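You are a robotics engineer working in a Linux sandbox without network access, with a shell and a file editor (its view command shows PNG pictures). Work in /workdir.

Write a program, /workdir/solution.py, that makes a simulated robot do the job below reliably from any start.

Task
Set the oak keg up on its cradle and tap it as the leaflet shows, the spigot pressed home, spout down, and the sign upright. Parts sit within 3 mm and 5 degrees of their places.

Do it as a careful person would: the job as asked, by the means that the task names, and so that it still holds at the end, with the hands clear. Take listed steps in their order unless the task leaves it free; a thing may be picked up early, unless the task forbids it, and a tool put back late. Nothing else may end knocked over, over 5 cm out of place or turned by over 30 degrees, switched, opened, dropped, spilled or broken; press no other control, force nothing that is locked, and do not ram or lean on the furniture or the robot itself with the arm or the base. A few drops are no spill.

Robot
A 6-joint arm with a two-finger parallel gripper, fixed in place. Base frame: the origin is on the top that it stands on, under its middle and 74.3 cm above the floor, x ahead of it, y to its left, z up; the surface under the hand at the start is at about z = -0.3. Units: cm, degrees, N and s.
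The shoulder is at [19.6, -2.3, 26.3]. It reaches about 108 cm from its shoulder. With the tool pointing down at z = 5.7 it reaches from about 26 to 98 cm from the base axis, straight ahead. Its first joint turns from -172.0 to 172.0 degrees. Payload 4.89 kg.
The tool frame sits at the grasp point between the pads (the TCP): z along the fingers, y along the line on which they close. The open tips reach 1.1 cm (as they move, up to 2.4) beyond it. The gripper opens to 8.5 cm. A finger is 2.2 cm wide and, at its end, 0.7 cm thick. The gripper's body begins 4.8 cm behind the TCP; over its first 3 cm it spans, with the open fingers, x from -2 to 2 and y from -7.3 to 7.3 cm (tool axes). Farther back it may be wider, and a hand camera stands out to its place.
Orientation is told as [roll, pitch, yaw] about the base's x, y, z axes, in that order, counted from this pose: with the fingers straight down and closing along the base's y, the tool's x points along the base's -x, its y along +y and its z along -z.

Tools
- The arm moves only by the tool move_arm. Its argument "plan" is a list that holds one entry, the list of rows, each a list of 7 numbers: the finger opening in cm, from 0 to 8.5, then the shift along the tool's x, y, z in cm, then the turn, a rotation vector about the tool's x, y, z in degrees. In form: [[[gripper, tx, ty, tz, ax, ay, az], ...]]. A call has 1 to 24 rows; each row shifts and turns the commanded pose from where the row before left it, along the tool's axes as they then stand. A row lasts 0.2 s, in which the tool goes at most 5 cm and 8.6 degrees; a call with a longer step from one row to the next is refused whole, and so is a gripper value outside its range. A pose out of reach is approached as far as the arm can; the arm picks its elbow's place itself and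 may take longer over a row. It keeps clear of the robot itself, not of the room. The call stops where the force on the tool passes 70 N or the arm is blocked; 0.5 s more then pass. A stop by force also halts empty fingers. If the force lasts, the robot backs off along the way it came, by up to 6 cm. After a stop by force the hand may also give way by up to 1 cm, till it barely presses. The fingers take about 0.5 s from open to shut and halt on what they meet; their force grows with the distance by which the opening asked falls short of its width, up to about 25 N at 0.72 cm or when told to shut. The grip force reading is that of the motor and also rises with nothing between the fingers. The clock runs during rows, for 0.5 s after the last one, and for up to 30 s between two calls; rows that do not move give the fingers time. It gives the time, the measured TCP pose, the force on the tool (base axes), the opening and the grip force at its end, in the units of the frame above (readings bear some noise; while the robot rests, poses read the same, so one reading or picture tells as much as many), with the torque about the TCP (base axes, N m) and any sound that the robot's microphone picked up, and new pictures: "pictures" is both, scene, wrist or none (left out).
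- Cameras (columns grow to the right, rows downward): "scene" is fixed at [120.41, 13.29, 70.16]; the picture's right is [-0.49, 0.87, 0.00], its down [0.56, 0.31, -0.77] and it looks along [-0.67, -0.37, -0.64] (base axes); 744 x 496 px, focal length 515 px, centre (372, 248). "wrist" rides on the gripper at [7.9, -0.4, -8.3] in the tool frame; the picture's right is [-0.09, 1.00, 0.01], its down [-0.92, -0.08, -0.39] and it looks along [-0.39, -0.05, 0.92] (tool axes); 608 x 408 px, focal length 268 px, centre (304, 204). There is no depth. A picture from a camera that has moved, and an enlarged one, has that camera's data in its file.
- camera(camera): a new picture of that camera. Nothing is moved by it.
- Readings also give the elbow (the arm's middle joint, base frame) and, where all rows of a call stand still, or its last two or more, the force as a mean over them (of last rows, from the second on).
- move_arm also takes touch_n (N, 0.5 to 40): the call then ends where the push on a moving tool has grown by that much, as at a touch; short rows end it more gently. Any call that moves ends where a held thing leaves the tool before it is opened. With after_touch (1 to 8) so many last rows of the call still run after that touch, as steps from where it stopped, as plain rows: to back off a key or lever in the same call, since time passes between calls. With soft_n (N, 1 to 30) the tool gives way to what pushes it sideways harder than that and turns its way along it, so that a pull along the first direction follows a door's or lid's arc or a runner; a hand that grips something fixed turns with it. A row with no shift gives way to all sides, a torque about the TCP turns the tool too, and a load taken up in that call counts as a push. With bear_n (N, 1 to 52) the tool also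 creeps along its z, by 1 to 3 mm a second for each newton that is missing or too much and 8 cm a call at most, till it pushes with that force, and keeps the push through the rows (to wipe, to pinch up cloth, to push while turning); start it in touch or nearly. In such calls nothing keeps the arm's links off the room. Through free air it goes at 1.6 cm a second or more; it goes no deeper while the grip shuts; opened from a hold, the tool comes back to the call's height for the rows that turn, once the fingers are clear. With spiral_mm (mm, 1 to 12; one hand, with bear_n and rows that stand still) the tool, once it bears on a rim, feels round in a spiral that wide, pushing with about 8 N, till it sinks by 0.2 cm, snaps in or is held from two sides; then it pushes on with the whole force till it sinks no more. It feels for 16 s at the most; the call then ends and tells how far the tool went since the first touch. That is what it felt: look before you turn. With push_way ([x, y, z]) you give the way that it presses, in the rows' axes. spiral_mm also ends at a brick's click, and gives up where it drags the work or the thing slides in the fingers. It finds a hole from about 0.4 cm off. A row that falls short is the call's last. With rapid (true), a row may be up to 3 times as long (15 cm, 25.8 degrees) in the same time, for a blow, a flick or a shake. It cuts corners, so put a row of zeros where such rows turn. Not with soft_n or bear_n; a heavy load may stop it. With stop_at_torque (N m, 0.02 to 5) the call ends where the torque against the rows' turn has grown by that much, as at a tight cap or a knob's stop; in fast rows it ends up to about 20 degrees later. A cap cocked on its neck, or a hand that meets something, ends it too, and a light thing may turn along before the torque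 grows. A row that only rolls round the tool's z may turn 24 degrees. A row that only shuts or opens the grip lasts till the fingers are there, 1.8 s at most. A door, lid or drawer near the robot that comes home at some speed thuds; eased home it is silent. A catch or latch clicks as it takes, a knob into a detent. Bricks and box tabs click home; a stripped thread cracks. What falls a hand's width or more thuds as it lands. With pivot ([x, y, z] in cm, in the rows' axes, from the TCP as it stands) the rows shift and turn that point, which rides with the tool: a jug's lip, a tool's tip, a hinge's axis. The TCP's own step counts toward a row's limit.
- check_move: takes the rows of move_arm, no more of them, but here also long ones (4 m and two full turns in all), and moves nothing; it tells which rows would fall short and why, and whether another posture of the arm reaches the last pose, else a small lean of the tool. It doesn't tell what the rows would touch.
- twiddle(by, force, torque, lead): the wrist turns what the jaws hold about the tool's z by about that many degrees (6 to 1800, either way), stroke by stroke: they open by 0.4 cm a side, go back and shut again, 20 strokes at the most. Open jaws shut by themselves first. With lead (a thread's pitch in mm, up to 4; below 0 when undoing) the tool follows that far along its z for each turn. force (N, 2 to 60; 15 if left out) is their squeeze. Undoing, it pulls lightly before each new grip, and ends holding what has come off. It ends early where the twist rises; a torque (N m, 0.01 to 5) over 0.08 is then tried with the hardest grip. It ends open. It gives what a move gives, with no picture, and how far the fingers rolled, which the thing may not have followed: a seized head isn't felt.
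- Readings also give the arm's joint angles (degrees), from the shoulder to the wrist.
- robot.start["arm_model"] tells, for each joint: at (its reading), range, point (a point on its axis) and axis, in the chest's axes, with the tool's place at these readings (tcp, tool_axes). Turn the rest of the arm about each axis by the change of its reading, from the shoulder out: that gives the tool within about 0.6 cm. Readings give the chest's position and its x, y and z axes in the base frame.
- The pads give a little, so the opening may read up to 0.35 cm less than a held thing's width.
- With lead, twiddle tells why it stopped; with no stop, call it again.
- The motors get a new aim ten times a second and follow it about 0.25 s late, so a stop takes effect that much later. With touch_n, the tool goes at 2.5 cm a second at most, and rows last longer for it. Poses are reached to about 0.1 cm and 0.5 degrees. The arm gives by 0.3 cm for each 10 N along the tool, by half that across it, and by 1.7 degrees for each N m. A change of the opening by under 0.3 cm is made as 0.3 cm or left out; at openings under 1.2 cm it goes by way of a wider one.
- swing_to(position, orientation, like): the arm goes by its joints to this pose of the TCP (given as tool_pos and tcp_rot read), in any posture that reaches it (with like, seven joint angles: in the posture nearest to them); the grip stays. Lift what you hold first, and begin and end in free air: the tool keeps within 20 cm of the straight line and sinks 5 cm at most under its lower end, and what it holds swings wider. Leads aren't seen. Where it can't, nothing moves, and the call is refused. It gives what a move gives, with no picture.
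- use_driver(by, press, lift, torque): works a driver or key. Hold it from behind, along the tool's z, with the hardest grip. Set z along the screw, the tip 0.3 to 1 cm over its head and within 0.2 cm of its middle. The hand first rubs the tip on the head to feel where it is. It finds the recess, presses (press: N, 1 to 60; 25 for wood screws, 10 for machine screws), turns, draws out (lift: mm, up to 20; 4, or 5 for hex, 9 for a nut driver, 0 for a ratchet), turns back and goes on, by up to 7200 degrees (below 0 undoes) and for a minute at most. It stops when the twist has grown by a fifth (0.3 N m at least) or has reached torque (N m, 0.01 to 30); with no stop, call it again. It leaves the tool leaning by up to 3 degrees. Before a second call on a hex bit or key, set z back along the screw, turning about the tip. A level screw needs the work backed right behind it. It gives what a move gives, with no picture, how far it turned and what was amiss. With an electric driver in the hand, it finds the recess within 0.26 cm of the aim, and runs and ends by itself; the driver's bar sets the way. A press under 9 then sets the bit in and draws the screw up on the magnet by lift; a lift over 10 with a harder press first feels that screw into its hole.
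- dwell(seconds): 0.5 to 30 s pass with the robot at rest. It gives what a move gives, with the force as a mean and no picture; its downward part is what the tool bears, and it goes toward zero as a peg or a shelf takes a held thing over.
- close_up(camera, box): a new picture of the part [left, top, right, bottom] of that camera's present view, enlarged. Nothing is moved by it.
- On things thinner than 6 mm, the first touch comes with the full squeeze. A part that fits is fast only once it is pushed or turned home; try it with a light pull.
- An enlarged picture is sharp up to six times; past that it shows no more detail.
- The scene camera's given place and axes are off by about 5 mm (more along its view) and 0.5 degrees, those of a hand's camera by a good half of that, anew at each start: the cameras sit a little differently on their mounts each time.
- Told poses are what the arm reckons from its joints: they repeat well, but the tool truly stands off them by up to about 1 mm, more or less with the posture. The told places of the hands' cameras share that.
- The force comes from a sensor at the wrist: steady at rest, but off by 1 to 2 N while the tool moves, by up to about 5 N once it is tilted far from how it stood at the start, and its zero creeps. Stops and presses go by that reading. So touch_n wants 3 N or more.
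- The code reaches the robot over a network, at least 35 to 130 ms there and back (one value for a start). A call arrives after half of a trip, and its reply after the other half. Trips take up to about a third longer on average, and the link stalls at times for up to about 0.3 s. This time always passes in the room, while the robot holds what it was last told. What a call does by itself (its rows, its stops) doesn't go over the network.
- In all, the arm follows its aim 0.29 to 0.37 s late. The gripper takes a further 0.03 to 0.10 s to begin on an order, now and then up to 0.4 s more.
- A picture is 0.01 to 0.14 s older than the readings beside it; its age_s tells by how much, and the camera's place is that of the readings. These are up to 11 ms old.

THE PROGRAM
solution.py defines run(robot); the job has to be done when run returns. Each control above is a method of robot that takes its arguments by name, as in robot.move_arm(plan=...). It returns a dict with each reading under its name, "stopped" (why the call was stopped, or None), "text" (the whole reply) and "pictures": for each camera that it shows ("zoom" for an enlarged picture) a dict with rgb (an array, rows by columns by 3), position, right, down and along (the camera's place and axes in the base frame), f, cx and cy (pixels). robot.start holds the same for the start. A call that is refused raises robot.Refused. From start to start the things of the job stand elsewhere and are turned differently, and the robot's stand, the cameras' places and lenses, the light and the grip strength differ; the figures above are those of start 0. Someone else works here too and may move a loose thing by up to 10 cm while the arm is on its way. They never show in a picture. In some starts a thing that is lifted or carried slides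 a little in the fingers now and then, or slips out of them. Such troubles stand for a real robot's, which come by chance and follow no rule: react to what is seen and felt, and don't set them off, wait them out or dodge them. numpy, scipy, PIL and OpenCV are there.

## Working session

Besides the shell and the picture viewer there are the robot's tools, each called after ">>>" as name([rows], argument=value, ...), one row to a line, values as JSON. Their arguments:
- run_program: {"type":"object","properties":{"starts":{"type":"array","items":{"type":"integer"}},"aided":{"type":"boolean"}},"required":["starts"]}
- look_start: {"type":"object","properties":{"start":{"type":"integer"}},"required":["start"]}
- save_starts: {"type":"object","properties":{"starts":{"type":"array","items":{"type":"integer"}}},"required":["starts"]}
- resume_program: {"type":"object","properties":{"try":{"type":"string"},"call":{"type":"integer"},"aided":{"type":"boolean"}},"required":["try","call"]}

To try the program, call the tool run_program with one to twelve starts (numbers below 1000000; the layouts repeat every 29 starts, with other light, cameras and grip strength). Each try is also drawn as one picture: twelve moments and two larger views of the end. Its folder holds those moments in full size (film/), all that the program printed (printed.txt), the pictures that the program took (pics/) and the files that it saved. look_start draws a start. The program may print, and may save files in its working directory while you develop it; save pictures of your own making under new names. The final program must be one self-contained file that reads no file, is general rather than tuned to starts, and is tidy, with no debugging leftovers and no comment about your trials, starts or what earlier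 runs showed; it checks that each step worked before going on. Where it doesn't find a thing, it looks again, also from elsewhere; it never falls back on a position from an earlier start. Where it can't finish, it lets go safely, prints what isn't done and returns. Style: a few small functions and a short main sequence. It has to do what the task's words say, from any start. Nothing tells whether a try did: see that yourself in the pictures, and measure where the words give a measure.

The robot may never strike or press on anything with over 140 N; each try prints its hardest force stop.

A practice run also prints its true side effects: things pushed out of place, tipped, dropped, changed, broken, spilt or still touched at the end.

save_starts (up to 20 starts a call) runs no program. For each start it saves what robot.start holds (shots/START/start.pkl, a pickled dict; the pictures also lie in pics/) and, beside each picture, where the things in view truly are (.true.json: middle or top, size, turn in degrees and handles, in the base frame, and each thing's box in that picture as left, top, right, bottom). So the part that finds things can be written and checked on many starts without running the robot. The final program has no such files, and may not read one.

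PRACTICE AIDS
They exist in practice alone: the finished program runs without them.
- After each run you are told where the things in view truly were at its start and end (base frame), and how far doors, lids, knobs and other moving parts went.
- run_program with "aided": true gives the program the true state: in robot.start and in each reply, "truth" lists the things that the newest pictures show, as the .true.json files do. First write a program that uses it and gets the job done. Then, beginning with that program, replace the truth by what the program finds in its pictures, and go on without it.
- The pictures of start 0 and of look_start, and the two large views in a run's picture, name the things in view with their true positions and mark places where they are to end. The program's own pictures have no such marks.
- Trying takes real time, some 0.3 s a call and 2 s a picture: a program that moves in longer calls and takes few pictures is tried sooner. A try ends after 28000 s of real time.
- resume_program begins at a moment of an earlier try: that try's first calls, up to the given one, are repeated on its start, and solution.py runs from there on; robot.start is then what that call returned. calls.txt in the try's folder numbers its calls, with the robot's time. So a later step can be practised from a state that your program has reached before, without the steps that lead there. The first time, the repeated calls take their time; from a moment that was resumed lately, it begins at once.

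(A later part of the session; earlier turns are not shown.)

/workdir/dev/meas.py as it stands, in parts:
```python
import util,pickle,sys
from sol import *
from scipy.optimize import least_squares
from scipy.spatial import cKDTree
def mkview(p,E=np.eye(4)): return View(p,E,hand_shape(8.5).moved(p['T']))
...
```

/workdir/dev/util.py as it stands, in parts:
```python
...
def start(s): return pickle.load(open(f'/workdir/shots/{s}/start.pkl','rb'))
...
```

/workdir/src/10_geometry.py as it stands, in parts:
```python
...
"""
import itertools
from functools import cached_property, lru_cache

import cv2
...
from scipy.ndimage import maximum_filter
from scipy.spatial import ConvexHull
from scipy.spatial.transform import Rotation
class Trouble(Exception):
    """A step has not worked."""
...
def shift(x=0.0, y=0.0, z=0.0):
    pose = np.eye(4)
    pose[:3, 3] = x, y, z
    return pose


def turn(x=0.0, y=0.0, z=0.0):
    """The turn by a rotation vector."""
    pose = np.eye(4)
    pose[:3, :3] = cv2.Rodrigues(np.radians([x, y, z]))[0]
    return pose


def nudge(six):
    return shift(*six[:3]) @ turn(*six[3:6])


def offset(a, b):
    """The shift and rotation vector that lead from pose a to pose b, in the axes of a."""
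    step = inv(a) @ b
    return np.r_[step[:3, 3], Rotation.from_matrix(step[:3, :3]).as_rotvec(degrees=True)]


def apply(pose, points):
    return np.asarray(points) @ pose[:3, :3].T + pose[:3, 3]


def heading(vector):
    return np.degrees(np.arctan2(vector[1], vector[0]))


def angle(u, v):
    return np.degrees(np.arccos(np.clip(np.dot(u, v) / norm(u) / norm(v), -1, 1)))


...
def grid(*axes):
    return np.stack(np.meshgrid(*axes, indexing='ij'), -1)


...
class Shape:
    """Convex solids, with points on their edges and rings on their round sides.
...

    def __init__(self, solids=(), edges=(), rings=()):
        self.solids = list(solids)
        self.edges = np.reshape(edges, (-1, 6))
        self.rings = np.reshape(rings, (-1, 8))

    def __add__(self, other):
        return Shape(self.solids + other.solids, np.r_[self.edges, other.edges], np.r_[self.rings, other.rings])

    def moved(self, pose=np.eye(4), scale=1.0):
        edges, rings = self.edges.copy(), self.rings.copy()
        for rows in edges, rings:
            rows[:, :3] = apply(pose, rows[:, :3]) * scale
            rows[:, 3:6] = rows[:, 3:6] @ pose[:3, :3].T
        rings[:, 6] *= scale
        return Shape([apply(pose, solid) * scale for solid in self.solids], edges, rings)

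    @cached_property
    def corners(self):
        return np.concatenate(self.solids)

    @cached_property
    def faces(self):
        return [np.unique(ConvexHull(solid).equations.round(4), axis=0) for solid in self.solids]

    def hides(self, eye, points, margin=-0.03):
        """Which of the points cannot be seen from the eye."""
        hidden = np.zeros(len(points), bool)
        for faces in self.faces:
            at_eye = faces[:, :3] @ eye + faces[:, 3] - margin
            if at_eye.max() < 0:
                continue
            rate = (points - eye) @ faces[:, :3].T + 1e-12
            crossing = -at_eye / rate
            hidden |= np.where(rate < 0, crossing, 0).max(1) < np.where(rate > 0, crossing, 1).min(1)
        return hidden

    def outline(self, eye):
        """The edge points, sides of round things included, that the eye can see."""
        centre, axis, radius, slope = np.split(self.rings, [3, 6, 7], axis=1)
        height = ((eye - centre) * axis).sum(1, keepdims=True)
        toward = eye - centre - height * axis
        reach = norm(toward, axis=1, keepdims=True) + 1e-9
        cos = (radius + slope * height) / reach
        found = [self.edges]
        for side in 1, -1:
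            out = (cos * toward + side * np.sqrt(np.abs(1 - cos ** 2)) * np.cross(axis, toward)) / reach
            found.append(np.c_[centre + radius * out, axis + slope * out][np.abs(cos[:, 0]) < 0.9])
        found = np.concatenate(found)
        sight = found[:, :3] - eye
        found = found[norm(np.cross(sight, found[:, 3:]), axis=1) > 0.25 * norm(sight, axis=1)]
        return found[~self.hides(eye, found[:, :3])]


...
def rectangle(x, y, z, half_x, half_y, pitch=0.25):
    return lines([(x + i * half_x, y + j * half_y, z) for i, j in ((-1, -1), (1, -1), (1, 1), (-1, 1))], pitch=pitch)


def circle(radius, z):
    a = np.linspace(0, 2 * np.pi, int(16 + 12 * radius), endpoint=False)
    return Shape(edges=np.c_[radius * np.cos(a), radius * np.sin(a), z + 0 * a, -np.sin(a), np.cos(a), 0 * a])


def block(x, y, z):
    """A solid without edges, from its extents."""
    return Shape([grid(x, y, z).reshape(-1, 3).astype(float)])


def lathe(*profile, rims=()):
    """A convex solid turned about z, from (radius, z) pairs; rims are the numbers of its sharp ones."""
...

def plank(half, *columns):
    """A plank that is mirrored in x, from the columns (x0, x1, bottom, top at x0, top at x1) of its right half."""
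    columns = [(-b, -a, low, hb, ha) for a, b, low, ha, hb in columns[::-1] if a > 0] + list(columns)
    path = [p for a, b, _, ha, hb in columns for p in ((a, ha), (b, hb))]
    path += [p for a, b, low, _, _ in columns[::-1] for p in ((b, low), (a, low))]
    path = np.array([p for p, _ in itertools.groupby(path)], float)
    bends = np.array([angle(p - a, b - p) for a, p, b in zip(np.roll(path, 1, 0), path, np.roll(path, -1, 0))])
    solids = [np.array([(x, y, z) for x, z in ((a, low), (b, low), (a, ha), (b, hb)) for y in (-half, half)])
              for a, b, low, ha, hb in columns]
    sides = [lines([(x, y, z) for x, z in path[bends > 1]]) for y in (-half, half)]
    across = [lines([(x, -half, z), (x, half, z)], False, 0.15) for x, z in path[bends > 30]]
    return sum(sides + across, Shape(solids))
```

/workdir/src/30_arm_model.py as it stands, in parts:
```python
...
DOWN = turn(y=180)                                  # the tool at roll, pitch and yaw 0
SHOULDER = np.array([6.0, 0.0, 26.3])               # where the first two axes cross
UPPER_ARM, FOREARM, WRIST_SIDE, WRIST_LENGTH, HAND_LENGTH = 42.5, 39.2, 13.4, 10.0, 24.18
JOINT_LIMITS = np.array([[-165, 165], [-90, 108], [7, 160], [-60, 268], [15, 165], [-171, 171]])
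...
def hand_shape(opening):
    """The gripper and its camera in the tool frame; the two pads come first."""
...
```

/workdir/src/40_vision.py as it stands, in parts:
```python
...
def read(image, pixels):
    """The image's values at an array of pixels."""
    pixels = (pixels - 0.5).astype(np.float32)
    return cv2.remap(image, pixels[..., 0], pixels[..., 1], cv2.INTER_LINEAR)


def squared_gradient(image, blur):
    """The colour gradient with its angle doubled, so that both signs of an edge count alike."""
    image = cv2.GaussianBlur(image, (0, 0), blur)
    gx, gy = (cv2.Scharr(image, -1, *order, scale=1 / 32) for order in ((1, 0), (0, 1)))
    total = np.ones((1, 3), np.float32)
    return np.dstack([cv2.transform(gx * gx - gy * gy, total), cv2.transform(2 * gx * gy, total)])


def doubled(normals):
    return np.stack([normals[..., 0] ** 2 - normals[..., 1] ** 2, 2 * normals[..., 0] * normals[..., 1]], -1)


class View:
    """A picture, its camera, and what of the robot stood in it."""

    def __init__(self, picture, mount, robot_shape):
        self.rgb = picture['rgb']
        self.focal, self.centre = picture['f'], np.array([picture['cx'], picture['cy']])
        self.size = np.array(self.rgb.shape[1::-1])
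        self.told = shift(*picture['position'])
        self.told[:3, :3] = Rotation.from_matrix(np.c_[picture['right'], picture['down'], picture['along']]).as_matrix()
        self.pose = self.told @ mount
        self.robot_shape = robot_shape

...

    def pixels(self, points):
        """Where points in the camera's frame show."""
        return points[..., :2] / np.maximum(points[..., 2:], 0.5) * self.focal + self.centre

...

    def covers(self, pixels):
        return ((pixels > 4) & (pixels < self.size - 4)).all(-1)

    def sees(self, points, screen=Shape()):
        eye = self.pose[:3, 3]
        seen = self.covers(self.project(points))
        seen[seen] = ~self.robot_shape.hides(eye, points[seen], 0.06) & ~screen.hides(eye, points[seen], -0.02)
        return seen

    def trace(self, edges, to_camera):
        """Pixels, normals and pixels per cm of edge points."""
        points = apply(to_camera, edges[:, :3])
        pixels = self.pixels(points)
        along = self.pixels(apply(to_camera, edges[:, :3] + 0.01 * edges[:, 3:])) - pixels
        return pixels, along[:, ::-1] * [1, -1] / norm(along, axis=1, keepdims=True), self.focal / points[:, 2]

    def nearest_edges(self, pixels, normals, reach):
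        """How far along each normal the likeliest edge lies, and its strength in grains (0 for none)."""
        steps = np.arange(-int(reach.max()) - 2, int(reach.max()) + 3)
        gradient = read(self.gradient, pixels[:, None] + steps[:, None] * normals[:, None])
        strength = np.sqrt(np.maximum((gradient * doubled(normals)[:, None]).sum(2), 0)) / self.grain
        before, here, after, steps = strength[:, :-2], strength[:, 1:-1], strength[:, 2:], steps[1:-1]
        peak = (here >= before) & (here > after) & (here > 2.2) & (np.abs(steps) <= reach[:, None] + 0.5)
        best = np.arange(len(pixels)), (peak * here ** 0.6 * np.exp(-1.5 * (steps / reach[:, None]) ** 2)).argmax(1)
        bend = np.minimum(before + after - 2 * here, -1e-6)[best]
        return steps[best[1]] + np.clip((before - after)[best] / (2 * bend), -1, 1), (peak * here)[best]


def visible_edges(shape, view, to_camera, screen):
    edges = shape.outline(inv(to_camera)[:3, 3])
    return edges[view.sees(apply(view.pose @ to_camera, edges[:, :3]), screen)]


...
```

View /workdir/tmp/a.png

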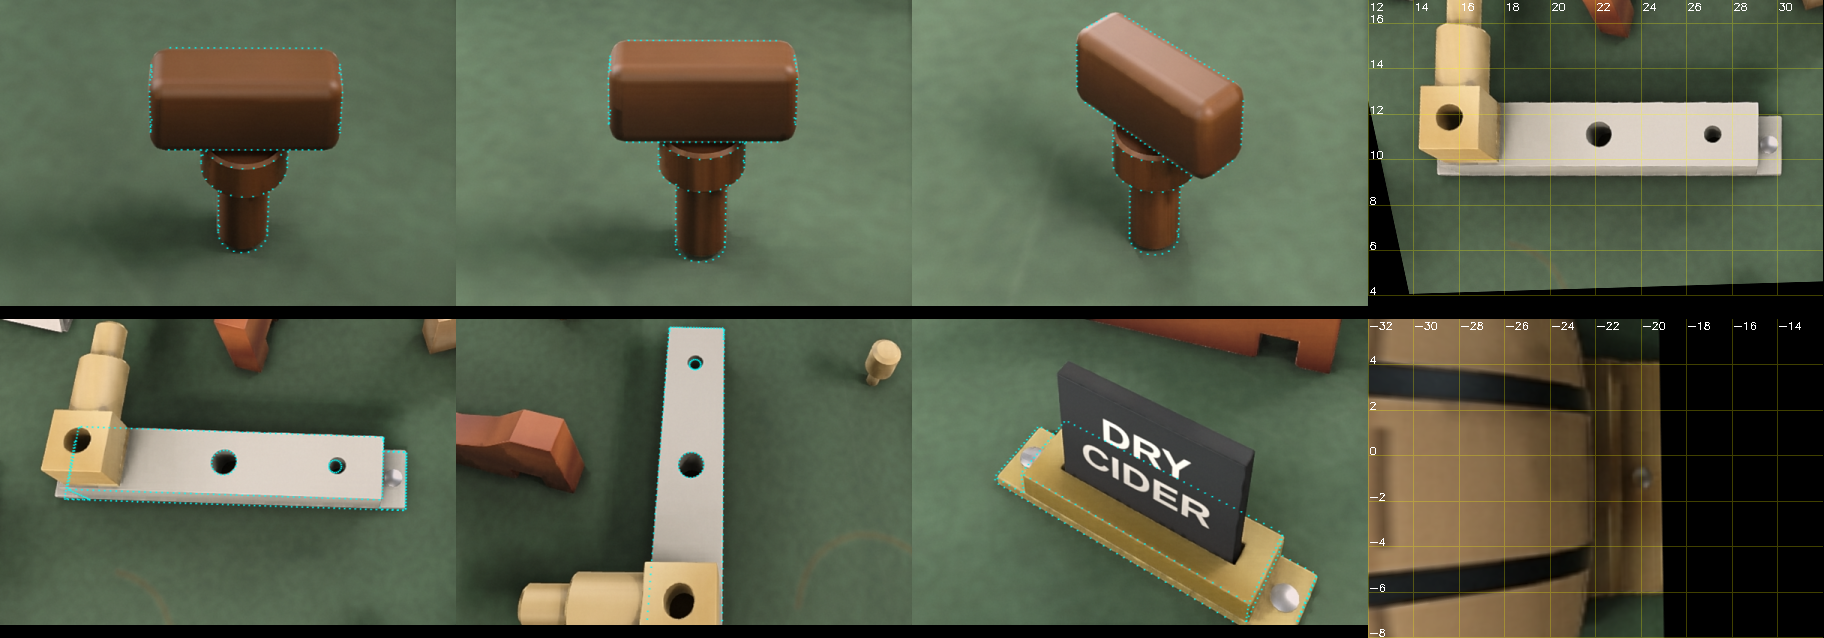

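```bash
cd /workdir; cp dev/sol.py dev/sol_old.py; sed -i 's/^from sol import/from sol_old import/' dev/meas.py
python3 - <<'E'
s=open('src/10_geometry.py').read()
s=s.replace("""import itertools
from functools""","""import itertools
from dataclasses import dataclass
from functools""").replace("from scipy.spatial import ConvexHull","from scipy.optimize import least_squares\nfrom scipy.spatial import ConvexHull")
s=s.replace('''    def hides(self''','''    @cached_property
    def middle(self):
        return (self.corners.min(0) + self.corners.max(0)) / 2

    @cached_property
    def radius(self):
        return norm(self.corners - self.middle, axis=1).max()

    @cached_property
    def bounds(self):
        return np.array([[solid.min(0), solid.max(0)] for solid in self.solids]).reshape(-1, 2, 3)

    @cached_property
    def skin(self):
        """Points all over the surface, closer together on small solids."""
        points = []
        for solid in self.solids:
            pitch = 0.15 + 0.08 * np.median(np.ptp(solid, axis=0)) + 0.02 * np.ptp(solid, axis=0).max()
            steps = np.linspace(0, 1, int(norm(np.ptp(solid, axis=0)) / pitch) + 2)
            shares = np.array([(a, b, 1 - a - b) for a in steps for b in steps if a + b < 1.001])
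            dense = (shares @ solid[ConvexHull(solid).simplices]).reshape(-1, 3)
            points += [solid, dense[np.unique((dense / pitch).round(), axis=0, return_index=True)[1]]]
        return np.concatenate(points)

    def gap(self, points, most):
        """The distance of the nearest of the points from the solids, where it is under the given most."""
        near = (self.bounds[:, 0] < points.max(0) + most).all(1) & (self.bounds[:, 1] > points.min(0) - most).all(1)
        least = most
        for i in np.flatnonzero(near):
            close = points[((points > self.bounds[i, 0] - most) & (points < self.bounds[i, 1] + most)).all(1)]
            if len(close):
                least = min(least, (self.faces[i][:, :3] @ close.T + self.faces[i][:, 3:]).max(0).min())
        return least

    def hides(self''')
s=s.replace('''    def __init__(self, solids=(), edges=(), rings=()):
        self.solids = list(solids)
''','''    def __init__(self, solids=(), edges=(), rings=(), faces=None):
        self.solids = list(solids)
        self.faces = faces or [np.unique(ConvexHull(solid).equations.round(4), axis=0) for solid in solids]
''').replace('''    @cached_property
    def faces(self):
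        return [np.unique(ConvexHull(solid).equations.round(4), axis=0) for solid in self.solids]

''','').replace('''np.r_[self.edges, other.edges], np.r_[self.rings, other.rings])''','''np.r_[self.edges, other.edges], np.r_[self.rings, other.rings],
                     self.faces + other.faces)''').replace('''for solid in self.solids], edges, rings)''','''for solid in self.solids], edges, rings,
                     [faces @ inv(pose) * [1, 1, 1, scale] for faces in self.faces])''')
s=s.replace('''def plank(''','''def rounded_block(x, y, z, radius):
    corners = block(*[(low + radius, high - radius) for low, high in (x, y, z)]).corners
    rods = sum((lathe((radius, 0), (radius, norm(b - a))).moved(shift(*a) @ turn(*np.cross([0, 0, 90], b > a)))
                for a, b in itertools.combinations(corners, 2) if (a != b).sum() == 1), Shape())
    return Shape([rods.corners], rings=rods.rings)


def plank(''')
open('src/10_geometry.py','w').write(s)

s=open('src/40_vision.py').read()
a=s.index('def visible_edges');
s=s[:a]+'''def visible_edges(shape, view, pose, screen):
    edges = shape.outline((inv(pose) @ view.pose)[:3, 3])
    return edges[view.sees(apply(pose, edges[:, :3]), screen)]


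def agreement(shape, views, pose, screen=Shape()):
    """The share of the shape's visible edges that the views show."""
    found = [np.zeros(10)]
    for view in views:
        edges = visible_edges(shape, view, pose, screen)
        if len(edges):
            pixels, normals, zoom = view.trace(edges, pose)
            reach = np.maximum(0.06 * zoom, 1.0)
            distance, strength = view.nearest_edges(pixels, normals, reach)
            found.append(np.minimum(strength / 4, 1) * (np.abs(distance) < reach))
    return np.concatenate(found).mean()


def edge_equations(view, edges, poses, reach):
    """Per edge point: how far off its edge lies, how far that is trusted, how far off it may be,
    and how it moves from the first of the poses to each of the others."""
    pixels, normals, zoom = view.trace(edges, poses[0])
    distance, strength = view.nearest_edges(pixels, normals, np.maximum(reach * zoom, 1.5))
    trust = 0.15 * strength ** 2 / (strength ** 2 + 25) / (0.3 ** 2 + (0.01 * zoom) ** 2)
    moves = [((view.project(apply(pose, edges[:, :3])) - pixels) * normals).sum(1) for pose in poses[1:]]
    return np.array([distance, trust, np.maximum(0.5 * reach * zoom, 0.7), *moves])


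def fit_pose(shape, views, guess, spread, reach=0.4, screen=Shape(), axes=np.eye(4)):
    """The pose near the guess at which the shape's edges meet those in the views, and their agreement.

    spread tells how far the guess may be off along and about the given axes; the screen hides edges.
    """
    pivot = shift(*(apply(guess, shape.middle) - axes[:3, 3])) @ axes
    ways = np.diag(spread)[np.flatnonzero(spread)].astype(float)
    x, unit, rest = np.zeros(len(ways)), np.eye(len(ways)), inv(pivot) @ guess
    for number, reach in enumerate(np.geomspace(reach, 0.06, 7)):
        poses = [pivot @ nudge(y @ ways) @ rest for y in [x, *(x + 1e-3 * unit)]]
        if number in (0, 3):
            seen = [(view, visible_edges(shape, view, poses[0], screen)) for view in views]
        equations = [edge_equations(view, edges, poses, reach) for view, edges in seen if len(edges)]
        if not equations:
            return guess, 0.0
        distance, trust, limit, *moves = np.hstack(equations)
        slopes, step = 1e3 * np.array(moves), np.zeros(len(x))
        for _ in range(5):
            weighted = slopes * trust / (1 + ((step @ slopes - distance) / limit) ** 2) ** 2
            step = np.linalg.solve(weighted @ slopes.T + unit, weighted @ distance - x)
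        x = x + step
    pose = pivot @ nudge(x @ ways) @ rest
    return pose, agreement(shape, views, pose, screen)


class Relief:
    """The level edges on which several views agree, at each height over a patch of the bench."""

    def __init__(self, views, frame, half_x, half_y, pitch=0.2):
        self.views, self.pitch = views, pitch
        self.corner = frame @ shift(-half_x, -half_y)
        self.size = round(2 * half_x / pitch), round(2 * half_y / pitch)
        self.layer = lru_cache(maxsize=40)(self.compute_layer)

    def compute_layer(self, level):
        total = np.zeros((*self.size[::-1], 2), np.float32)
        count = np.full(self.size[::-1], 0.5, np.float32)
        for view in self.views:
            plane = (inv(view.pose) @ self.corner @ shift(z=level * self.pitch))[:3, [0, 1, 3]]
            lens = np.array([[view.focal, 0, view.centre[0] - 0.5], [0, view.focal, view.centre[1] - 0.5], [0, 0, 1]])
            warp = dict(M=lens @ plane * [self.pitch, self.pitch, 1], dsize=self.size,
                        flags=cv2.INTER_LINEAR | cv2.WARP_INVERSE_MAP)
            weight = cv2.warpPerspective(view.weight, **warp)
            gradient = squared_gradient(cv2.warpPerspective(view.tones, **warp), 0.9)
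            total += gradient * (weight / (np.hypot(gradient[..., 0], gradient[..., 1]) + 20))[..., None]
            count += weight
        return [total[..., i] / count for i in (0, 1)]

    def match(self, edges):
        """How well edge points suit the layers, for every shift of them."""
        total = np.zeros(self.size[::-1], np.float32)
        height, width = total.shape
        for (x, y, level), weights in zip((edges[:, :3] / self.pitch).round().astype(int), -doubled(edges[:, 3:5])):
            if abs(x) < width and abs(y) < height:
                part = total[max(-y, 0):height - max(y, 0), max(-x, 0):width - max(x, 0)]
                for image, weight in zip(self.layer(level), weights / len(edges)):
                    cv2.scaleAdd(image[max(y, 0):height + min(y, 0), max(x, 0):width + min(x, 0)], weight, part, part)
        return total

    def candidates(self, shape, rest, yaws, count):
        """The likeliest poses, with scores, of a shape that lies as rest tells, shifted and turned on the patch."""
        lying = shape.moved(rest)
        sky = lying.middle + [0, 0, 1000]
        edges = lying.outline(sky)
        edges = edges[~lying.hides(sky, edges[:, :3] + [0, 0, 0.9], 0.05)]
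        edges = edges[::len(edges) // 100 + 1]
        best = np.full(self.size[::-1], -1, np.float32)
        best_yaw = np.zeros_like(best)
        for yaw in yaws:
            score = self.match(Shape(edges=edges).moved(turn(z=yaw)).edges)
            best_yaw[score > best] = yaw
            best = np.maximum(best, score)
        peaks = np.argwhere((best == maximum_filter(best, 7)) & (best > 0.1))
        peaks = sorted(map(tuple, peaks), key=lambda peak: -best[peak])[:count]
        return [(best[y, x], self.corner @ shift(x * self.pitch, y * self.pitch) @ turn(z=best_yaw[y, x]) @ rest)
                for y, x in peaks]


'''
a=s.index('    def pixels(self');b=s.index('    def covers')
s=s[:a]+'''    @cached_property
    def weight(self):
        """How much each pixel tells about the bench: most where it looks straight down, nothing on the robot."""
        free = np.zeros(self.size[::-1], np.uint8)
        free[2:-2, 2:-2] = 1
        for solid in self.robot_shape.solids:
            ahead = solid[apply(inv(self.pose), solid)[:, 2] > 1]
            if len(ahead) > 4:
                cv2.fillConvexPoly(free, cv2.convexHull(self.project(ahead).astype(np.int32)), 0)
        rays = (grid(*map(np.arange, self.size)).swapaxes(0, 1) - self.centre) / self.focal
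        steep = -(rays @ self.pose[2, :2] + self.pose[2, 2]) / np.sqrt(1 + (rays ** 2).sum(2))
        return (cv2.erode(free, np.ones((9, 9))) * np.maximum(steep - 0.35, 0) * 3).astype(np.float32)

    def project(self, points):
        points = (points - self.pose[:3, 3]) @ self.pose[:3, :3]
        return points[..., :2] / np.maximum(points[..., 2:], 0.01) * self.focal + self.centre

'''+s[b:]
a=s.index('    def trace(');b=s.index('    def nearest_edges')
s=s[:a]+'''    def trace(self, edges, pose):
        """Pixels, normals and pixels per cm of the edge points of a shape at the pose."""
        points = apply(pose, edges[:, :3])
        pixels = self.project(points)
        along = self.project(apply(pose, edges[:, :3] + 0.01 * edges[:, 3:])) - pixels
        zoom = self.focal / ((points - self.pose[:3, 3]) @ self.pose[:3, 2])
        return pixels, along[:, ::-1] * [1, -1] / norm(along, axis=1, keepdims=True), zoom

'''+s[b:]
s=s.replace('''        self.told = shift(*picture['position'])
        self.told[:3, :3] = Rotation.from_matrix(np.c_[picture['right'], picture['down'], picture['along']]).as_matrix()
        self.pose = self.told @ mount
''','''        self.pose = camera_pose(picture) @ mount
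''').replace('''class View:''','''def camera_pose(picture):
    axes = Rotation.from_matrix(np.c_[picture['right'], picture['down'], picture['along']])
    return shift(*picture['position']) @ turn(*axes.as_rotvec(degrees=True))


class View:''')
open('src/40_vision.py','w').write(s)
E
cat > src/20_kit.py <<'E'
# ---------------------------------------------------------------- the kit, at its largest size

@dataclass
class Grip:
    """A place for the pads: a frame whose y they close along, the width there, how far the tips go past it."""
    frame: np.ndarray
    width: float
    depth: float
    cost: float = 0


@dataclass
class Kind:
    """A part as it stands when fitted, z up. It looks the same after a turn by repeat (0 if it is round)."""
    shape: Shape
    repeat: int = 360
    grips: tuple = ()
    entry: float = 0        # how far it goes into its place


ALONG_Y = turn(x=-90)
BOARD_THICKNESS, SLOT_DEPTH = 1.6, 1.2
RAIL_X, SADDLE_Y, TAP_Y, SIGN_AT = 4.5, 4.5, -11.25, (6.8, -12.8)
KEG_Z, HEAD_Y, TAP_Z, NECK_TOP = 8.7, -7.25, -2.42, 8.6
STAVE = [(5.98, 2.41), (5.86, 3.41), (5.35, 6.81), (5.05, 8.17)]
TAP_HOLE = circle(0.725, HEAD_Y).moved(shift(z=TAP_Z) @ ALONG_Y)

KINDS = {
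    'board': Kind(
        block((-11, 11), (-15, 10), (-BOARD_THICKNESS, 0)) + rectangle(0, -2.5, 0, 11, 12.5, 0.5)
        + rectangle(0, -2.5, -BOARD_THICKNESS, 11, 12.5, 1) + rectangle(0, TAP_Y, 0, 2.525, 2.525)
        + rectangle(RAIL_X, 0, 0, 0.755, 8.575) + rectangle(-RAIL_X, 0, 0, 0.755, 8.575)
        + rectangle(*SIGN_AT, 0, 3.075, 0.35)),
    'leaflet': Kind(
        (block((-20, 20), (0, 0.4), (0, 30.7)) + rectangle(0, -15.35, 0, 20, 15.35, 1).moved(ALONG_Y))
        .moved(shift(z=0.3) @ turn(x=-35)) + block((-20, 20), (0, 18.3), (0, 0.3))),
    'rack': Kind(
        plank(1.4, (-7, 7, 0, 2.8, 2.8), (7, 8.2, 0, 0.3, 0.3)) + circle(0.55, 2.8)
        + circle(0.38, 2.8).moved(shift(5))),
    'stand': Kind(plank(1.2, (-4, 4, 0, 1.4, 1.4), (4, 5.2, 0, 0.3, 0.3)), 180),
    'rail': Kind(
        plank(0.705, (-3.75, 3.75, 0, 4, 4), (3.75, 5.26, 0, 2.6, 2.6), (5.26, 8.51, 0, 4, 4)), 180,
        [Grip(shift(x, 0, 3), 1.4, 0.9, 5 * abs(x)) for x in (0, -2.5, 2.5, -7, 7)], SLOT_DEPTH),
    'saddle': Kind(
        plank(0.705, (-1.15, 1.15, 0, 3, 3), (1.15, 3.26, 0, 3, 3.88), (3.26, 3.75, 0, 3.88, 4.38),
              (3.75, 4.85, 1.4, 4.38, 5.5), (4.85, 5.26, 1.4, 5.5, 5.5), (5.26, 6.61, 0, 5.5, 5.5)), 180,
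        [Grip(shift(x, 0, z), 1.4, 1.0, 6 * abs(x)) for x, z in ((0, 1.9), (-2, 2.2), (2, 2.2), (-5.3, 4), (5.3, 4))],
        2.8),
    'dish': Kind(
        lathe((2.39, 0), (2.405, 2.37), rims=[0, 1]) + circle(2.16, 2.37), 0,
        [Grip(shift(z=2), 4.8, 0.5), Grip(shift(z=2.4), 4.8, 0.2, 15)], SLOT_DEPTH),
    'keg': Kind(
        (lathe(*[(r, -y) for r, y in STAVE[::-1]], (6.02, 0), *STAVE, rims=[0, 1, 2, 3, 5, 6, 7, 8])
         + circle(4.1, 8.26) + circle(4.1, -8.26)).moved(ALONG_Y) + lathe((1.755, 5.6), (1.755, 8.14))
        + lathe((2.005, 8.14), (2.005, NECK_TOP), rims=[0, 1]) + circle(1.14, NECK_TOP), 360,
        [Grip(shift(z=8.3) @ turn(z=yaw), 4.0, 1.3, 0.1 * abs(yaw)) for yaw in range(-90, 90, 10)], 2.0),
    'spigot': Kind(
        plank(1.305, (-1.205, 1.205, -1.18, 1.2, 1.2)) + circle(0.54, 1.2) + lathe((0.55, -2.8), (0.55, -1.2))
        + (lathe((1.055, 1.3), (1.055, 3.92), (0.92, 4.05), rims=[0, 1])
           + lathe((0.675, 4.05), (0.675, 5.68), (0.54, 5.82), rims=[0, 2])).moved(ALONG_Y), 360,
        [Grip(np.eye(4), 2.4, 0.6)], 1.8),
    'handle': Kind(
        lathe((0.47, 0), (0.47, 1.77), rims=[0]) + lathe((0.8, 1.77), (0.8, 2.43), rims=[0, 1])
        + rounded_block((-1.695, 1.695), (-0.59, 0.59), (2.5, 4.1), 0.27), 180,
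        [Grip(shift(z=3.3), 1.2, 0.6), Grip(shift(z=3.3) @ turn(z=90), 3.4, 0.7, 5)], 1.8),
    'bung': Kind(
        lathe((0.92, 0), (0.92, 1), rims=[0]) + lathe((1.505, 1), (1.505, 2.6), rims=[0, 1]) + circle(0.47, 2.6), 0,
        [Grip(shift(z=1.9), 3.0, 0.6), Grip(shift(z=2.3), 3.0, 0.35, 15)], 1.0),
    'peg': Kind(
        lathe((0.305, 0), (0.305, 1.6), rims=[0]) + lathe((0.705, 1.6), (0.705, 3.2), (0.5, 3.4), rims=[0, 1, 2]), 0,
        [Grip(shift(z=2.5), 1.4, 0.6), Grip(shift(z=2.9), 1.4, 0.35, 15)], 1.6),
    'sign': Kind(
        plank(0.3, (-3, 3, 0, 5.5, 5.5)), 180,
        [Grip(shift(z=4.3), 0.6, 0.9), Grip(shift(z=4.3) @ turn(z=90), 6.0, 0.9, 40)], SLOT_DEPTH),
}


def scaled(pose, scale):
    return shift(*(pose[:3, 3] * (scale - 1))) @ pose


class Thing:
    """One thing on the bench, at the kit's size."""

    def __init__(self, name, scale, pose=None):
        kind = KINDS[name]
        self.name, self.pose, self.repeat, self.entry = name, pose, kind.repeat, kind.entry * scale
        self.shape = kind.shape.moved(scale=scale)
        self.grips = [Grip(scaled(grip.frame, scale), grip.width * scale, grip.depth * scale, grip.cost)
                      for grip in kind.grips]
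        self.fitted = False

    @property
    def body(self):
        return self.shape.moved(self.pose)

    @property
    def middle(self):
        return apply(self.pose, self.shape.middle)

    def likenesses(self, pose):
        """The poses in which it looks as in this one."""
        return [pose @ turn(z=yaw) for yaw in range(0, 360, self.repeat or 10)]


E
cat >> src/30_arm_model.py <<'E'
MOUNTING = (block((-13.5, 14.2), (-22, 14.5), (5.2, 10.3)) + Shape(lathe((10, -1.5), (10, 6)).solids)
            + block((-11.5, -5.5), (-20, -14), (10, 120)))          # the robot's plate, its foot and its pole
TRUNK = Shape(lathe((7.5, 10), (7.5, 33)).solids).moved(shift(*SHOULDER[:2]))


def tool_at(joints):
    swing, upper, elbow, bend, side, roll = joints
    wrist = turn(z=swing) @ turn(y=upper) @ shift(z=UPPER_ARM) @ turn(y=elbow) @ shift(0, WRIST_SIDE, FOREARM)
    return (shift(*SHOULDER) @ wrist @ turn(y=-bend) @ shift(WRIST_LENGTH) @ turn(x=90 - side) @ DOWN
            @ turn(z=roll) @ shift(z=HAND_LENGTH))


def joints_for(tool):
    """The joint angles, elbow up, that reach the tool pose, or None."""
    wrist = tool[:3, 3] - HAND_LENGTH * tool[:3, 2] - SHOULDER
    out = np.hypot(*wrist[:2])
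    if out < WRIST_SIDE + 3:
        return None
    swing = heading(wrist) - np.degrees(np.arcsin(WRIST_SIDE / out))
    axes = turn(z=-swing) @ tool @ DOWN
    pitch, side = np.arctan2(axes[0, 2], axes[2, 2]), np.arccos(np.clip(-axes[1, 2], -1, 1))
    x, z = np.sqrt(out ** 2 - WRIST_SIDE ** 2) - WRIST_LENGTH * np.cos(pitch), wrist[2] + WRIST_LENGTH * np.sin(pitch)
    elbow = np.arccos(np.clip((x * x + z * z - UPPER_ARM ** 2 - FOREARM ** 2) / (2 * UPPER_ARM * FOREARM), -1, 1))
    upper = np.arctan2(x, z) - np.arctan2(FOREARM * np.sin(elbow), UPPER_ARM + FOREARM * np.cos(elbow))
    joints = np.array([swing, *np.degrees([upper, elbow, upper + elbow - pitch, side, np.arctan2(-axes[1, 0], axes[1, 1])])])
    return joints if ((joints > JOINT_LIMITS[:, 0]) & (joints < JOINT_LIMITS[:, 1])).all() else None


def link_points(joints):
    """Points along the middle of the upper arm, of the forearm and of the wrist."""
    shoulder = shift(*SHOULDER) @ turn(z=joints[0]) @ turn(y=joints[1])
    elbow = shoulder @ shift(z=UPPER_ARM) @ turn(y=joints[2])
    wrist = elbow @ shift(z=FOREARM) @ turn(y=-joints[3])
    bends = [(0, y, 0) for y in (0, 4, 8)] + [(x, WRIST_SIDE, 0) for x in (-1.5, 2, 6)]
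    return (apply(shoulder, np.linspace([0, 13.8, 0], [0, 13.8, UPPER_ARM], 12)),
            apply(elbow, np.linspace([0, 0.7, 0], [0, 0.7, FOREARM], 12)),
            np.r_[apply(wrist, bends), apply(tool_at(joints), [(0, 0, z) for z in (-26, -22)])])


def clearance(tool, opening, obstacles, load=None, most=3.0):
    """How far the robot, and the points of a load in its tool frame, keep from the obstacles; below 0 out of reach."""
    joints = joints_for(tool)
    if joints is None:
        return -10
    hand = apply(tool, hand_shape(round(opening, 1)).skin)
    points = hand if load is None else np.r_[hand, apply(tool, load)]
    upper_arm, forearm, wrist = link_points(joints)

    def apart(a, b):
        return norm(a[:, None] - b, axis=2).min()

    return min(obstacles.gap(points, most), obstacles.gap(np.r_[forearm, wrist], most + 5) - 5,
               MOUNTING.gap(upper_arm, most + 6) - 6, TRUNK.gap(points, most), TRUNK.gap(wrist, most + 5) - 5,
               apart(upper_arm, points[::20]) - 7, apart(upper_arm, wrist) - 10, apart(forearm, points[::20]) - 4.5)


def straight(a, b, step=3.0, turn_step=6.0):
    """Poses along the straight way from a to b, without a."""
    way = offset(a, b)
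    count = int(max(norm(way[:3]) / step, norm(way[3:]) / turn_step)) + 1
    return [a @ nudge(way * i / count) for i in range(1, count + 1)]


def swung(a, b):
    """Poses from a to b along which all joints turn evenly, starting and ending gently."""
    first, last = joints_for(a), joints_for(b)
    if first is None or last is None:
        return straight(a, b)
    coarse = [tool_at(joints) for joints in np.linspace(first, last, 9)]
    steps = np.array([offset(p, q) for p, q in zip(coarse, coarse[1:])])
    count = int(8 * max(norm(steps[:, :3], axis=1).max() / 4.2, norm(steps[:, 3:], axis=1).max() / 7.5)) + 1
    shares = np.cumsum([0.33, 0.67] + [1] * max(count - 2, 0) + [0.67, 0.33])
    return [tool_at(first + (last - first) * share / shares[-1]) for share in shares]


def route(start, end, room):
    """Legs of a way between two tool poses on which room(pose) stays ample, or None."""
    need = min(2.5, room(start) - 0.1), min(2.5, room(end) - 0.1)

    def clear(poses):
        for pose in poses:
            along = norm(pose[:3, 3] - start[:3, 3]), norm(pose[:3, 3] - end[:3, 3])
            if room(pose) < min(2.5, need[0] + 0.15 * along[0], need[1] + 0.15 * along[1]):
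                return False
        return True

    def exits(pose):
        outward = np.r_[pose[:2, 3] - SHOULDER[:2], 0] / norm(pose[:2, 3] - SHOULDER[:2])
        ways = [(0, 0), (5, 0), (10, 0), (17, 0), (26, 0), (8, 8), (8, -8), (20, 14), (20, -14), (2, 12)]
        moved = [(up + 1.5 * abs(out), shift(*(outward * out + [0, 0, up])) @ pose) for up, out in ways]
        return [(cost, other) for cost, other in moved if clear(straight(pose, other))]

    if clear(swung(start, end)):
        return [swung(start, end)]
    for (_, a), (_, b) in sorted(itertools.product(exits(start), exits(end)), key=lambda pair: pair[0][0] + pair[1][0]):
        if clear(swung(a, b)):
            return [straight(start, a) + [a] + swung(a, b) + [b] + straight(b, end)]
    return None


E
cat > src/50_arm.py <<'E'
# ---------------------------------------------------------------- the robot

class Arm:
    """The robot's controls, in poses of the base frame."""

    def __init__(self, robot):
        self.robot, self.reading = robot, robot.start
        self.aim, self.opening = self.tool, 8.5
        self.mounts = {'wrist': np.eye(4), 'scene': np.eye(4)}      # how each camera sits off its told pose
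        self.lens = inv(self.tool) @ camera_pose(robot.start['pictures']['wrist'])

    @property
    def tool(self):
        roll, pitch, yaw = self.reading['tcp_rot']
        return shift(*self.reading['tool_pos']) @ turn(z=yaw) @ turn(y=pitch) @ turn(x=roll) @ DOWN

    @property
    def width(self):
        return float(np.clip(self.reading['width'], 0, 8.5))

    @property
    def force(self):
        return np.array(self.reading.get('mean force', self.reading['wrist_force']))

    def follow(self, poses, **options):
        """Go through the poses; tell why the robot stopped, if it did."""
        for first in range(0, len(poses), 24):
            way = [self.aim] + poses[first:first + 24]
            rows = [[float(self.opening), *offset(a, b).tolist()] for a, b in zip(way, way[1:])]
            self.reading = self.robot.move_arm(plan=[rows], **options)
            self.aim = way[-1]
            if self.reading['stopped']:
                passed = [pose for a, b in zip(way, way[1:]) for pose in [a] + straight(a, b, 0.04, 0.3)]
                self.aim = min(passed, key=lambda pose: norm((pose - self.tool) * [5, 5, 5, 1]))
            miss = offset(self.aim, self.tool)
            if norm(self.force) < 4 and (norm(miss[:3]) > 0.2 or norm(miss[3:]) > 1):
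                self.aim = self.tool
            if self.reading['stopped']:
                break
        return self.reading['stopped']

    def slide_to(self, pose, step=3.0, **options):
        return self.follow(straight(self.aim, pose, step), **options)

    def set_opening(self, opening):
        self.opening = float(np.clip(opening, 0, 8.5))
        self.follow([self.aim])

    def allows(self, poses):
        """Whether the robot would go through the poses without meeting itself."""
        way = [self.aim] + poses[::-1][::len(poses) // 24 + 1][::-1]
        rows = [[float(self.opening), *offset(a, b).tolist()] for a, b in zip(way, way[1:])]
        return 'would fall short' not in self.robot.check_move(plan=[rows])

    def view(self, picture, camera):
        return View(picture, self.mounts[camera], hand_shape(round(self.width, 1)).moved(self.tool))

    def look(self, *subjects, camera='wrist'):
        """A whole view, and an enlarged one of each subject (an array of points)."""
        whole = self.view(self.robot.camera(camera=camera)['pictures'][camera], camera)
        views = [whole]
        for points in subjects:
            pixels = np.clip(whole.project(points), 0, whole.size)
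            half = whole.size * np.clip(0.6 * ((np.ptp(pixels, axis=0) + 10) / whole.size).max(), 1 / 12, 1 / 2)
            middle = np.clip((pixels.min(0) + pixels.max(0)) / 2, half, whole.size - half)
            if half[0] < 0.4 * whole.size[0]:
                box = np.r_[middle - half, middle + half].round().astype(int).tolist()
                views.append(self.view(self.robot.close_up(camera=camera, box=box)['pictures']['zoom'], camera))
        return views


E
cat > src/60_bench.py <<'E'
# ---------------------------------------------------------------- knowing the bench

UP = np.array([0.0, 0.0, 1.0])
FLAT = [0.3, 0.3, 0.05, 0.3, 0.3, 3]        # spreads for a thing on a known level surface,
FREE = [0.3, 0.3, 0.3, 3, 3, 3]             # and for one that may lie any way
BENCH_HALF, WALL_Y = (64, 42), 39           # the bench round the board, and where the wall's sills begin
FLYING_HEIGHT = 27                          # nothing on the bench stands taller


def slanted(azimuth, slant):
    return (turn(z=azimuth) @ turn(y=slant))[:3, 2]


class Bench:
    """Where everything is, and moves of the arm among it."""

    def __init__(self, robot):
        self.arm = Arm(robot)
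        self.things, self.held, self.hold = [], None, None
        self.scale, self.board, self.surveyed = 0.965, None, False

    @property
    def top(self):
        """The frame on the bench's top under the board."""
        return self.on_board(z=-BOARD_THICKNESS)

    def on_board(self, x=0.0, y=0.0, z=0.0):
        return self.board.pose @ scaled(shift(x, y, z), self.scale)

    def named(self, name):
        return [thing for thing in self.things if thing.name == name]

    def bodies(self, *but):
        return sum((thing.body for thing in self.things
                    if thing.pose is not None and thing not in but and thing is not self.held), MOUNTING)

    def obstacles(self, *but):
        if not self.surveyed:
            return MOUNTING + block((-200, 200), (-200, 200), (-10, FLYING_HEIGHT))
        room = block((-200, 200), (-200, 200), (-10, 0)) + block((-200, 200), (WALL_Y, 200), (0, 150))
        return self.bodies(*but) + room.moved(self.top)

    def room(self):
        """A function that tells the clearance of the robot and of what it holds at a tool pose."""
        obstacles = self.obstacles()
        load = apply(self.hold, self.held.shape.skin) if self.held else None
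        opening = self.arm.width if self.held else max(self.arm.width, self.arm.opening)
        return lambda tool: clearance(tool, opening, obstacles, load)

    def travel(self, tool):
        """Go to a tool pose by a clear way; tell whether there is one."""
        legs = route(self.arm.aim, tool, self.room())
        if legs is None or not self.arm.allows(legs[0]):
            return False
        stopped = self.arm.follow(legs[0])
        if stopped:
            raise Trouble(f'the arm {stopped}')
        return True

    def face(self, point, side=UP, distance=25.0, roll=None, subject=None):
        """Bring the hand camera to where it sees the point from about that side; tell whether it got there."""
        now, options = joints_for(self.arm.aim), []
        leans = [(0, 0)] + [(azimuth, lean) for lean in (18, 36, 54) for azimuth in range(0, 360, 30)]
        for (azimuth, lean), yaw, aside in itertools.product(leans, range(0, 360, 30), (4, 20)):
            tool = turn(*np.cross(UP, slanted(azimuth, 90)) * lean) @ turn(z=yaw) @ DOWN
            sight = (tool @ turn(y=-aside))[:3, 2]
            for far in (1, 1.3) if angle(-sight, side) < 45 else ():
                pose = shift(*(point - far * distance * sight - apply(tool, self.arm.lens[:3, 3]))) @ tool
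                joints = joints_for(pose)
                if joints is not None:
                    cost = angle(-sight, side) + 0.15 * lean + 50 * (far - 1)
                    cost += 0.08 * np.abs(joints - now).sum() if now is not None else 0
                    options.append((cost + (0 if roll is None else 0.4 * abs(joints[5] - roll)), pose))
        room, screen = self.room(), self.bodies(subject)
        for _, pose in sorted(options, key=lambda option: option[0]):
            hidden = subject is not None and screen.hides((pose @ self.arm.lens)[:3, 3], point[None])[0]
            if not hidden and room(pose) > 2 and self.travel(pose):
                return True
        return False


def sight_board(bench, views, near=None):
    """The board's pose in the views, wherever it is or near a pose, and its agreement."""
    shape = KINDS['board'].shape.moved(scale=bench.scale)
    if near is None:
        found = Relief(views, shift(45), 60, 100, 0.5).candidates(shape, shift(z=1), range(0, 360, 3), 4)
    else:
        relief = Relief(views, near, 20, 22, 0.25)
        found = [one for z in np.arange(-4, 4.1, 0.5) for one in relief.candidates(shape, shift(z=z), (-2, -1, 0, 1, 2), 1)]
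    spread, reach = ([1, 1, 0.5, 0.1, 0.1, 2], 0.8) if near is None else ([1, 1, 1, 1, 1, 1], 0.4)
    fits = [fit_pose(shape, views, pose, spread, reach) for _, pose in sorted(found, key=lambda one: -one[0])[:4]]
    return max(fits, key=lambda fit: fit[1], default=(None, 0))


def levelled(pose, z=None):
    return shift(*pose[:2, 3], pose[2, 3] if z is None else z) @ turn(z=heading(pose[:3, 0]))


def find_board(bench):
    """The board's rough pose, proposed by the scene camera or else by the hand camera, and confirmed from above."""
    def outlooks():
        yield bench.arm.look(camera='scene')
        for azimuth in 0, -45, 45, -90, 90:
            if bench.face(SHOULDER * [1, 1, 0] + 55 * slanted(azimuth, 90), distance=55):
                yield bench.arm.look()
                yield bench.arm.look(camera='scene')

    for views in outlooks():
        pose, agreed = sight_board(bench, views)
        if agreed > 0.3 and bench.face(levelled(pose, 1)[:3, 3], distance=43):
            pose, agreed = sight_board(bench, bench.arm.look(), levelled(pose, 1))
            if agreed > 0.55:
                return levelled(pose, 1)
    raise Trouble('the board was not found')


def calibrate(bench):
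    """Measure the board's pose, the kit's size and how the hand camera sits, from views all round the board."""
    rough, arm = find_board(bench), bench.arm
    corners = grid((-11, 11), (-15, 10), [0]).reshape(-1, 3)
    middle, front = apply(rough, corners.mean(0)), heading(SHOULDER - rough[:3, 3])
    sightings = []
    for azimuth, slant, roll in (0, 0, 0), (0, 0, 120), (100, 35, 90), (0, 40, 0), (-100, 35, -90), (180, 20, -120):
        if bench.face(middle, slanted(front + azimuth, slant), 42 / np.cos(np.radians(slant)), roll):
            views = arm.look(apply(rough, corners))
            pose, agreed = sight_board(bench, views[-1:], rough)
            if agreed > 0.55:
                sightings.append((views[0].pose, apply(inv(views[0].pose) @ pose, corners * bench.scale)))
    if len(sightings) < 4:
        raise Trouble('the board could not be measured')

    def misses(x):
        board = apply(rough @ shift(*x[:3]) @ turn(z=x[3]), corners * (bench.scale + x[4]))
        pairs = [(apply(inv(camera @ nudge(x[5:])), board), seen) for camera, seen in sightings]
        angles = np.ravel([a[:, :2] / a[:, 2:] - b[:, :2] / b[:, 2:] for a, b in pairs])
        return np.r_[angles / 0.001, x[5:] / 0.4]

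    x = least_squares(misses, np.zeros(11), loss='soft_l1').x
    bench.scale += x[4]
    bench.board = Thing('board', bench.scale, rough @ shift(*x[:3]) @ turn(z=x[3]))
    bench.things.append(bench.board)
    arm.mounts['wrist'] = nudge(x[5:])
    print('DBG calib', len(sightings), x.round(3), bench.scale, bench.top[:3, 3], np.abs(misses(x)).max())


def fly_over(bench, side=UP):
    """Views of the whole bench."""
    spots = [(x, y) for y, xs in ((-16, (-44, -22, 0, 22, 44)), (14, (44, 22, 0, -22, -44))) for x in xs]
    views = []
    for x, y in spots:
        spot = bench.top @ shift(x, y)
        if bench.face(spot[:3, 3], side, 43 / side[2]):
            views += bench.arm.look(apply(spot, circle(14, 0).edges[:, :3]))
    return views


E
cat > dev/tail_rec.py <<'E'


# ---- dev recorder
import pickle as _pk, time as _tm, traceback as _tb, os as _os
_run = run
class _Rec:
    def __init__(s, robot):
        s._r = robot; s.start = robot.start; s.Refused = robot.Refused; s.n = 0
        s.f = open('rec.pkl', 'wb'); _pk.dump(robot.start, s.f); s.busy = 0
    def __getattr__(s, name):
        def call(**kw):
            t = _tm.time(); r = getattr(s._r, name)(**kw); s.n += 1; s.busy += _tm.time() - t
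            q = dict(r); q['pictures'] = {k: dict(p, rgb=cv2.imencode('.png', p['rgb'])[1]) for k, p in r.get('pictures', {}).items()}
            _pk.dump((name, kw, q), s.f)
            if r.get('stopped') and 'as much as was asked' not in r['stopped']: print(f'  STOP {r["stopped"]}')
            for k in r:
                if 'sound' in k or 'heard' in k: print(f'  SOUND {k}: {r[k]}')
            return r
        return call
_print = print
_rec = None
def print(*a):
    with open('log.txt', 'a') as f: _print(f'[{_rec.n if _rec else 0}]', *a, file=f)
    if not str(a[0]).startswith(('DBG', '  ')): _print(*a)
def run(robot):
    global _rec
    np.set_printoptions(precision=3, suppress=True, linewidth=200); cv2.setNumThreads(1)
    _rec = _Rec(robot); t = _tm.time()
    try: _run(_rec)
    except Exception: print(_tb.format_exc())
    print('real %.0f s, robot %.0f s, cpu %.0f' % (_tm.time() - t, _rec.busy, _tm.process_time())); _rec.f.close()
E
cat > src/90_main.py <<'E'
def run(robot):
    bench = Bench(robot)
    calibrate(bench)
    views = fly_over(bench)
    import pickle
    pickle.dump((bench.scale, bench.board.pose, [(v.rgb, v.focal, v.centre, v.pose, v.robot_shape.solids) for v in views]), open('survey.pkl', 'wb'))
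E
cat > build.sh <<'E'
#!/bin/bash
# build.sh: dev build with recorder;  build.sh final: clean build
cd /workdir; cat src/*.py > dev/sol.py
if [ "$1" = final ]; then grep -v "print('DBG" dev/sol.py > solution.py; else cat dev/sol.py dev/tail_rec.py > solution.py; fi
python3 -c "import ast;ast.parse(open('/workdir/solution.py').read())"
E
./build.sh; cd dev; python3 - <<'E'
from sol import *
import time
q=np.array([10,20,100,100,70,40.]);print(joints_for(tool_at(q)),tool_at([-99.74,-7.54,120.26,112.82,89.99,-99.72]).round(2))
t=time.time();print(len(hand_shape(3.).skin),time.time()-t,{k:(len(v.shape.skin),len(v.shape.edges)) for k,v in KINDS.items()})
t=time.time()
for i in range(100):clearance(tool_at(q),3,MOUNTING)
print(time.time()-t)
E
```

```text
[ 10.  20. 100. 100.  70.  40.] [[ -1.     0.    -0.    12.34]
 [  0.     1.    -0.   -42.31]
 [  0.    -0.    -1.    29.13]
 [  0.     0.     0.     1.  ]]
3304 0.023678064346313477 {'board': (250, 718), 'leaflet': (424, 142), 'rack': (630, 502), 'stand': (454, 316), 'rail': (890, 492), 'saddle': (2184, 484), 'dish': (266, 129), 'keg': (1126, 897), 'spigot': (912, 272), 'handle': (1130, 71), 'bung': (380, 116), 'peg': (316, 89), 'sign': (89, 200)}
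0.11270666122436523
```

>>> run_program(starts=[0,5], aided=true)

```text
start 0: the program ran to its end; ended at 60 s after 68 calls; force stops 0; side effects: none; picture: runs/008_start0/film.png
truly, at the start (base frame, cm): cradle rail middle [23.4, -49.8, 1.6], turned 59.0 degrees; cradle saddle middle [18.6, -18.8, 2.3], turned -62.0 degrees; cradle rail middle [34.0, -26.3, 1.6], turned -143.0 degrees; cradle saddle middle [7.3, -24.0, 2.3], turned -20.0 degrees; small oak keg middle [79.3, -26.1, 7.2], turned -178.0 degrees; spigot handle middle [57.8, -40.7, 1.6], turned -175.0 degrees; wooden bung middle [47.2, -20.4, 2.4], turned 95.0 degrees; vent peg middle [78.7, -8.1, 1.3], turned -97.0 degrees; copper drip dish middle [92.8, -23.4, 0.8], turned 66.0 degrees; chalk sign middle [16.3, -39.0, 2.7], turned -178.0 degrees; wooden spigot middle [38.1, -42.1, 2.6], turned -178.0 degrees
truly, at the end (base frame, cm): cradle rail middle [23.4, -49.8, 1.6], turned 59.0 degrees; cradle saddle middle [18.6, -18.8, 2.3], turned -62.0 degrees; cradle rail middle [34.0, -26.3, 1.6], turned -143.0 degrees; cradle saddle middle [7.3, -24.0, 2.3], turned -20.0 degrees; small oak keg middle [79.3, -26.1, 7.2], turned -178.0 degrees; spigot handle middle [57.8, -40.7, 1.6], turned -175.0 degrees; wooden bung middle [47.2, -20.4, 2.4], turned 95.0 degrees; vent peg middle [78.7, -8.1, 1.3], turned -97.0 degrees; copper drip dish middle [92.8, -23.4, 0.8], turned 66.0 degrees; chalk sign middle [16.3, -39.0, 2.7], turned -178.0 degrees; wooden spigot middle [38.1, -42.1, 2.6], turned -178.0 degrees
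real 44 s, robot 39 s, cpu 6

start 5: the program ran to its end; ended at 59 s after 68 calls; force stops 0; side effects: none; picture: runs/008_start5/film.png
truly, at the start (base frame, cm): cradle rail middle [63.0, -9.6, 1.1], turned -125.0 degrees; cradle saddle middle [54.9, -58.7, 1.9], turned 86.0 degrees; cradle rail middle [52.8, -27.7, 1.1], turned 134.0 degrees; cradle saddle middle [30.0, -26.8, 1.9], turned -4.0 degrees; small oak keg middle [105.2, -25.5, 7.0], turned -178.0 degrees; spigot handle middle [44.8, -41.6, 1.2], turned 90.0 degrees; wooden bung middle [88.1, -4.3, 0.5], turned -31.0 degrees; vent peg middle [67.7, -36.9, 0.9], turned 44.0 degrees; copper drip dish middle [100.1, -37.7, 0.4], turned 26.0 degrees; chalk sign middle [42.1, -37.9, 2.3], turned -178.0 degrees; wooden spigot middle [64.0, -41.3, 2.2], turned -178.0 degrees
truly, at the end (base frame, cm): cradle rail middle [63.0, -9.6, 1.1], turned -125.0 degrees; cradle saddle middle [54.9, -58.7, 1.9], turned 86.0 degrees; cradle rail middle [52.8, -27.7, 1.1], turned 134.0 degrees; small oak keg middle [105.2, -25.5, 7.0], turned -178.0 degrees; wooden bung middle [88.1, -4.3, 0.5], turned -31.0 degrees; copper drip dish middle [100.1, -37.7, 0.4], turned 26.0 degrees
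real 43 s, robot 37 s, cpu 6
```

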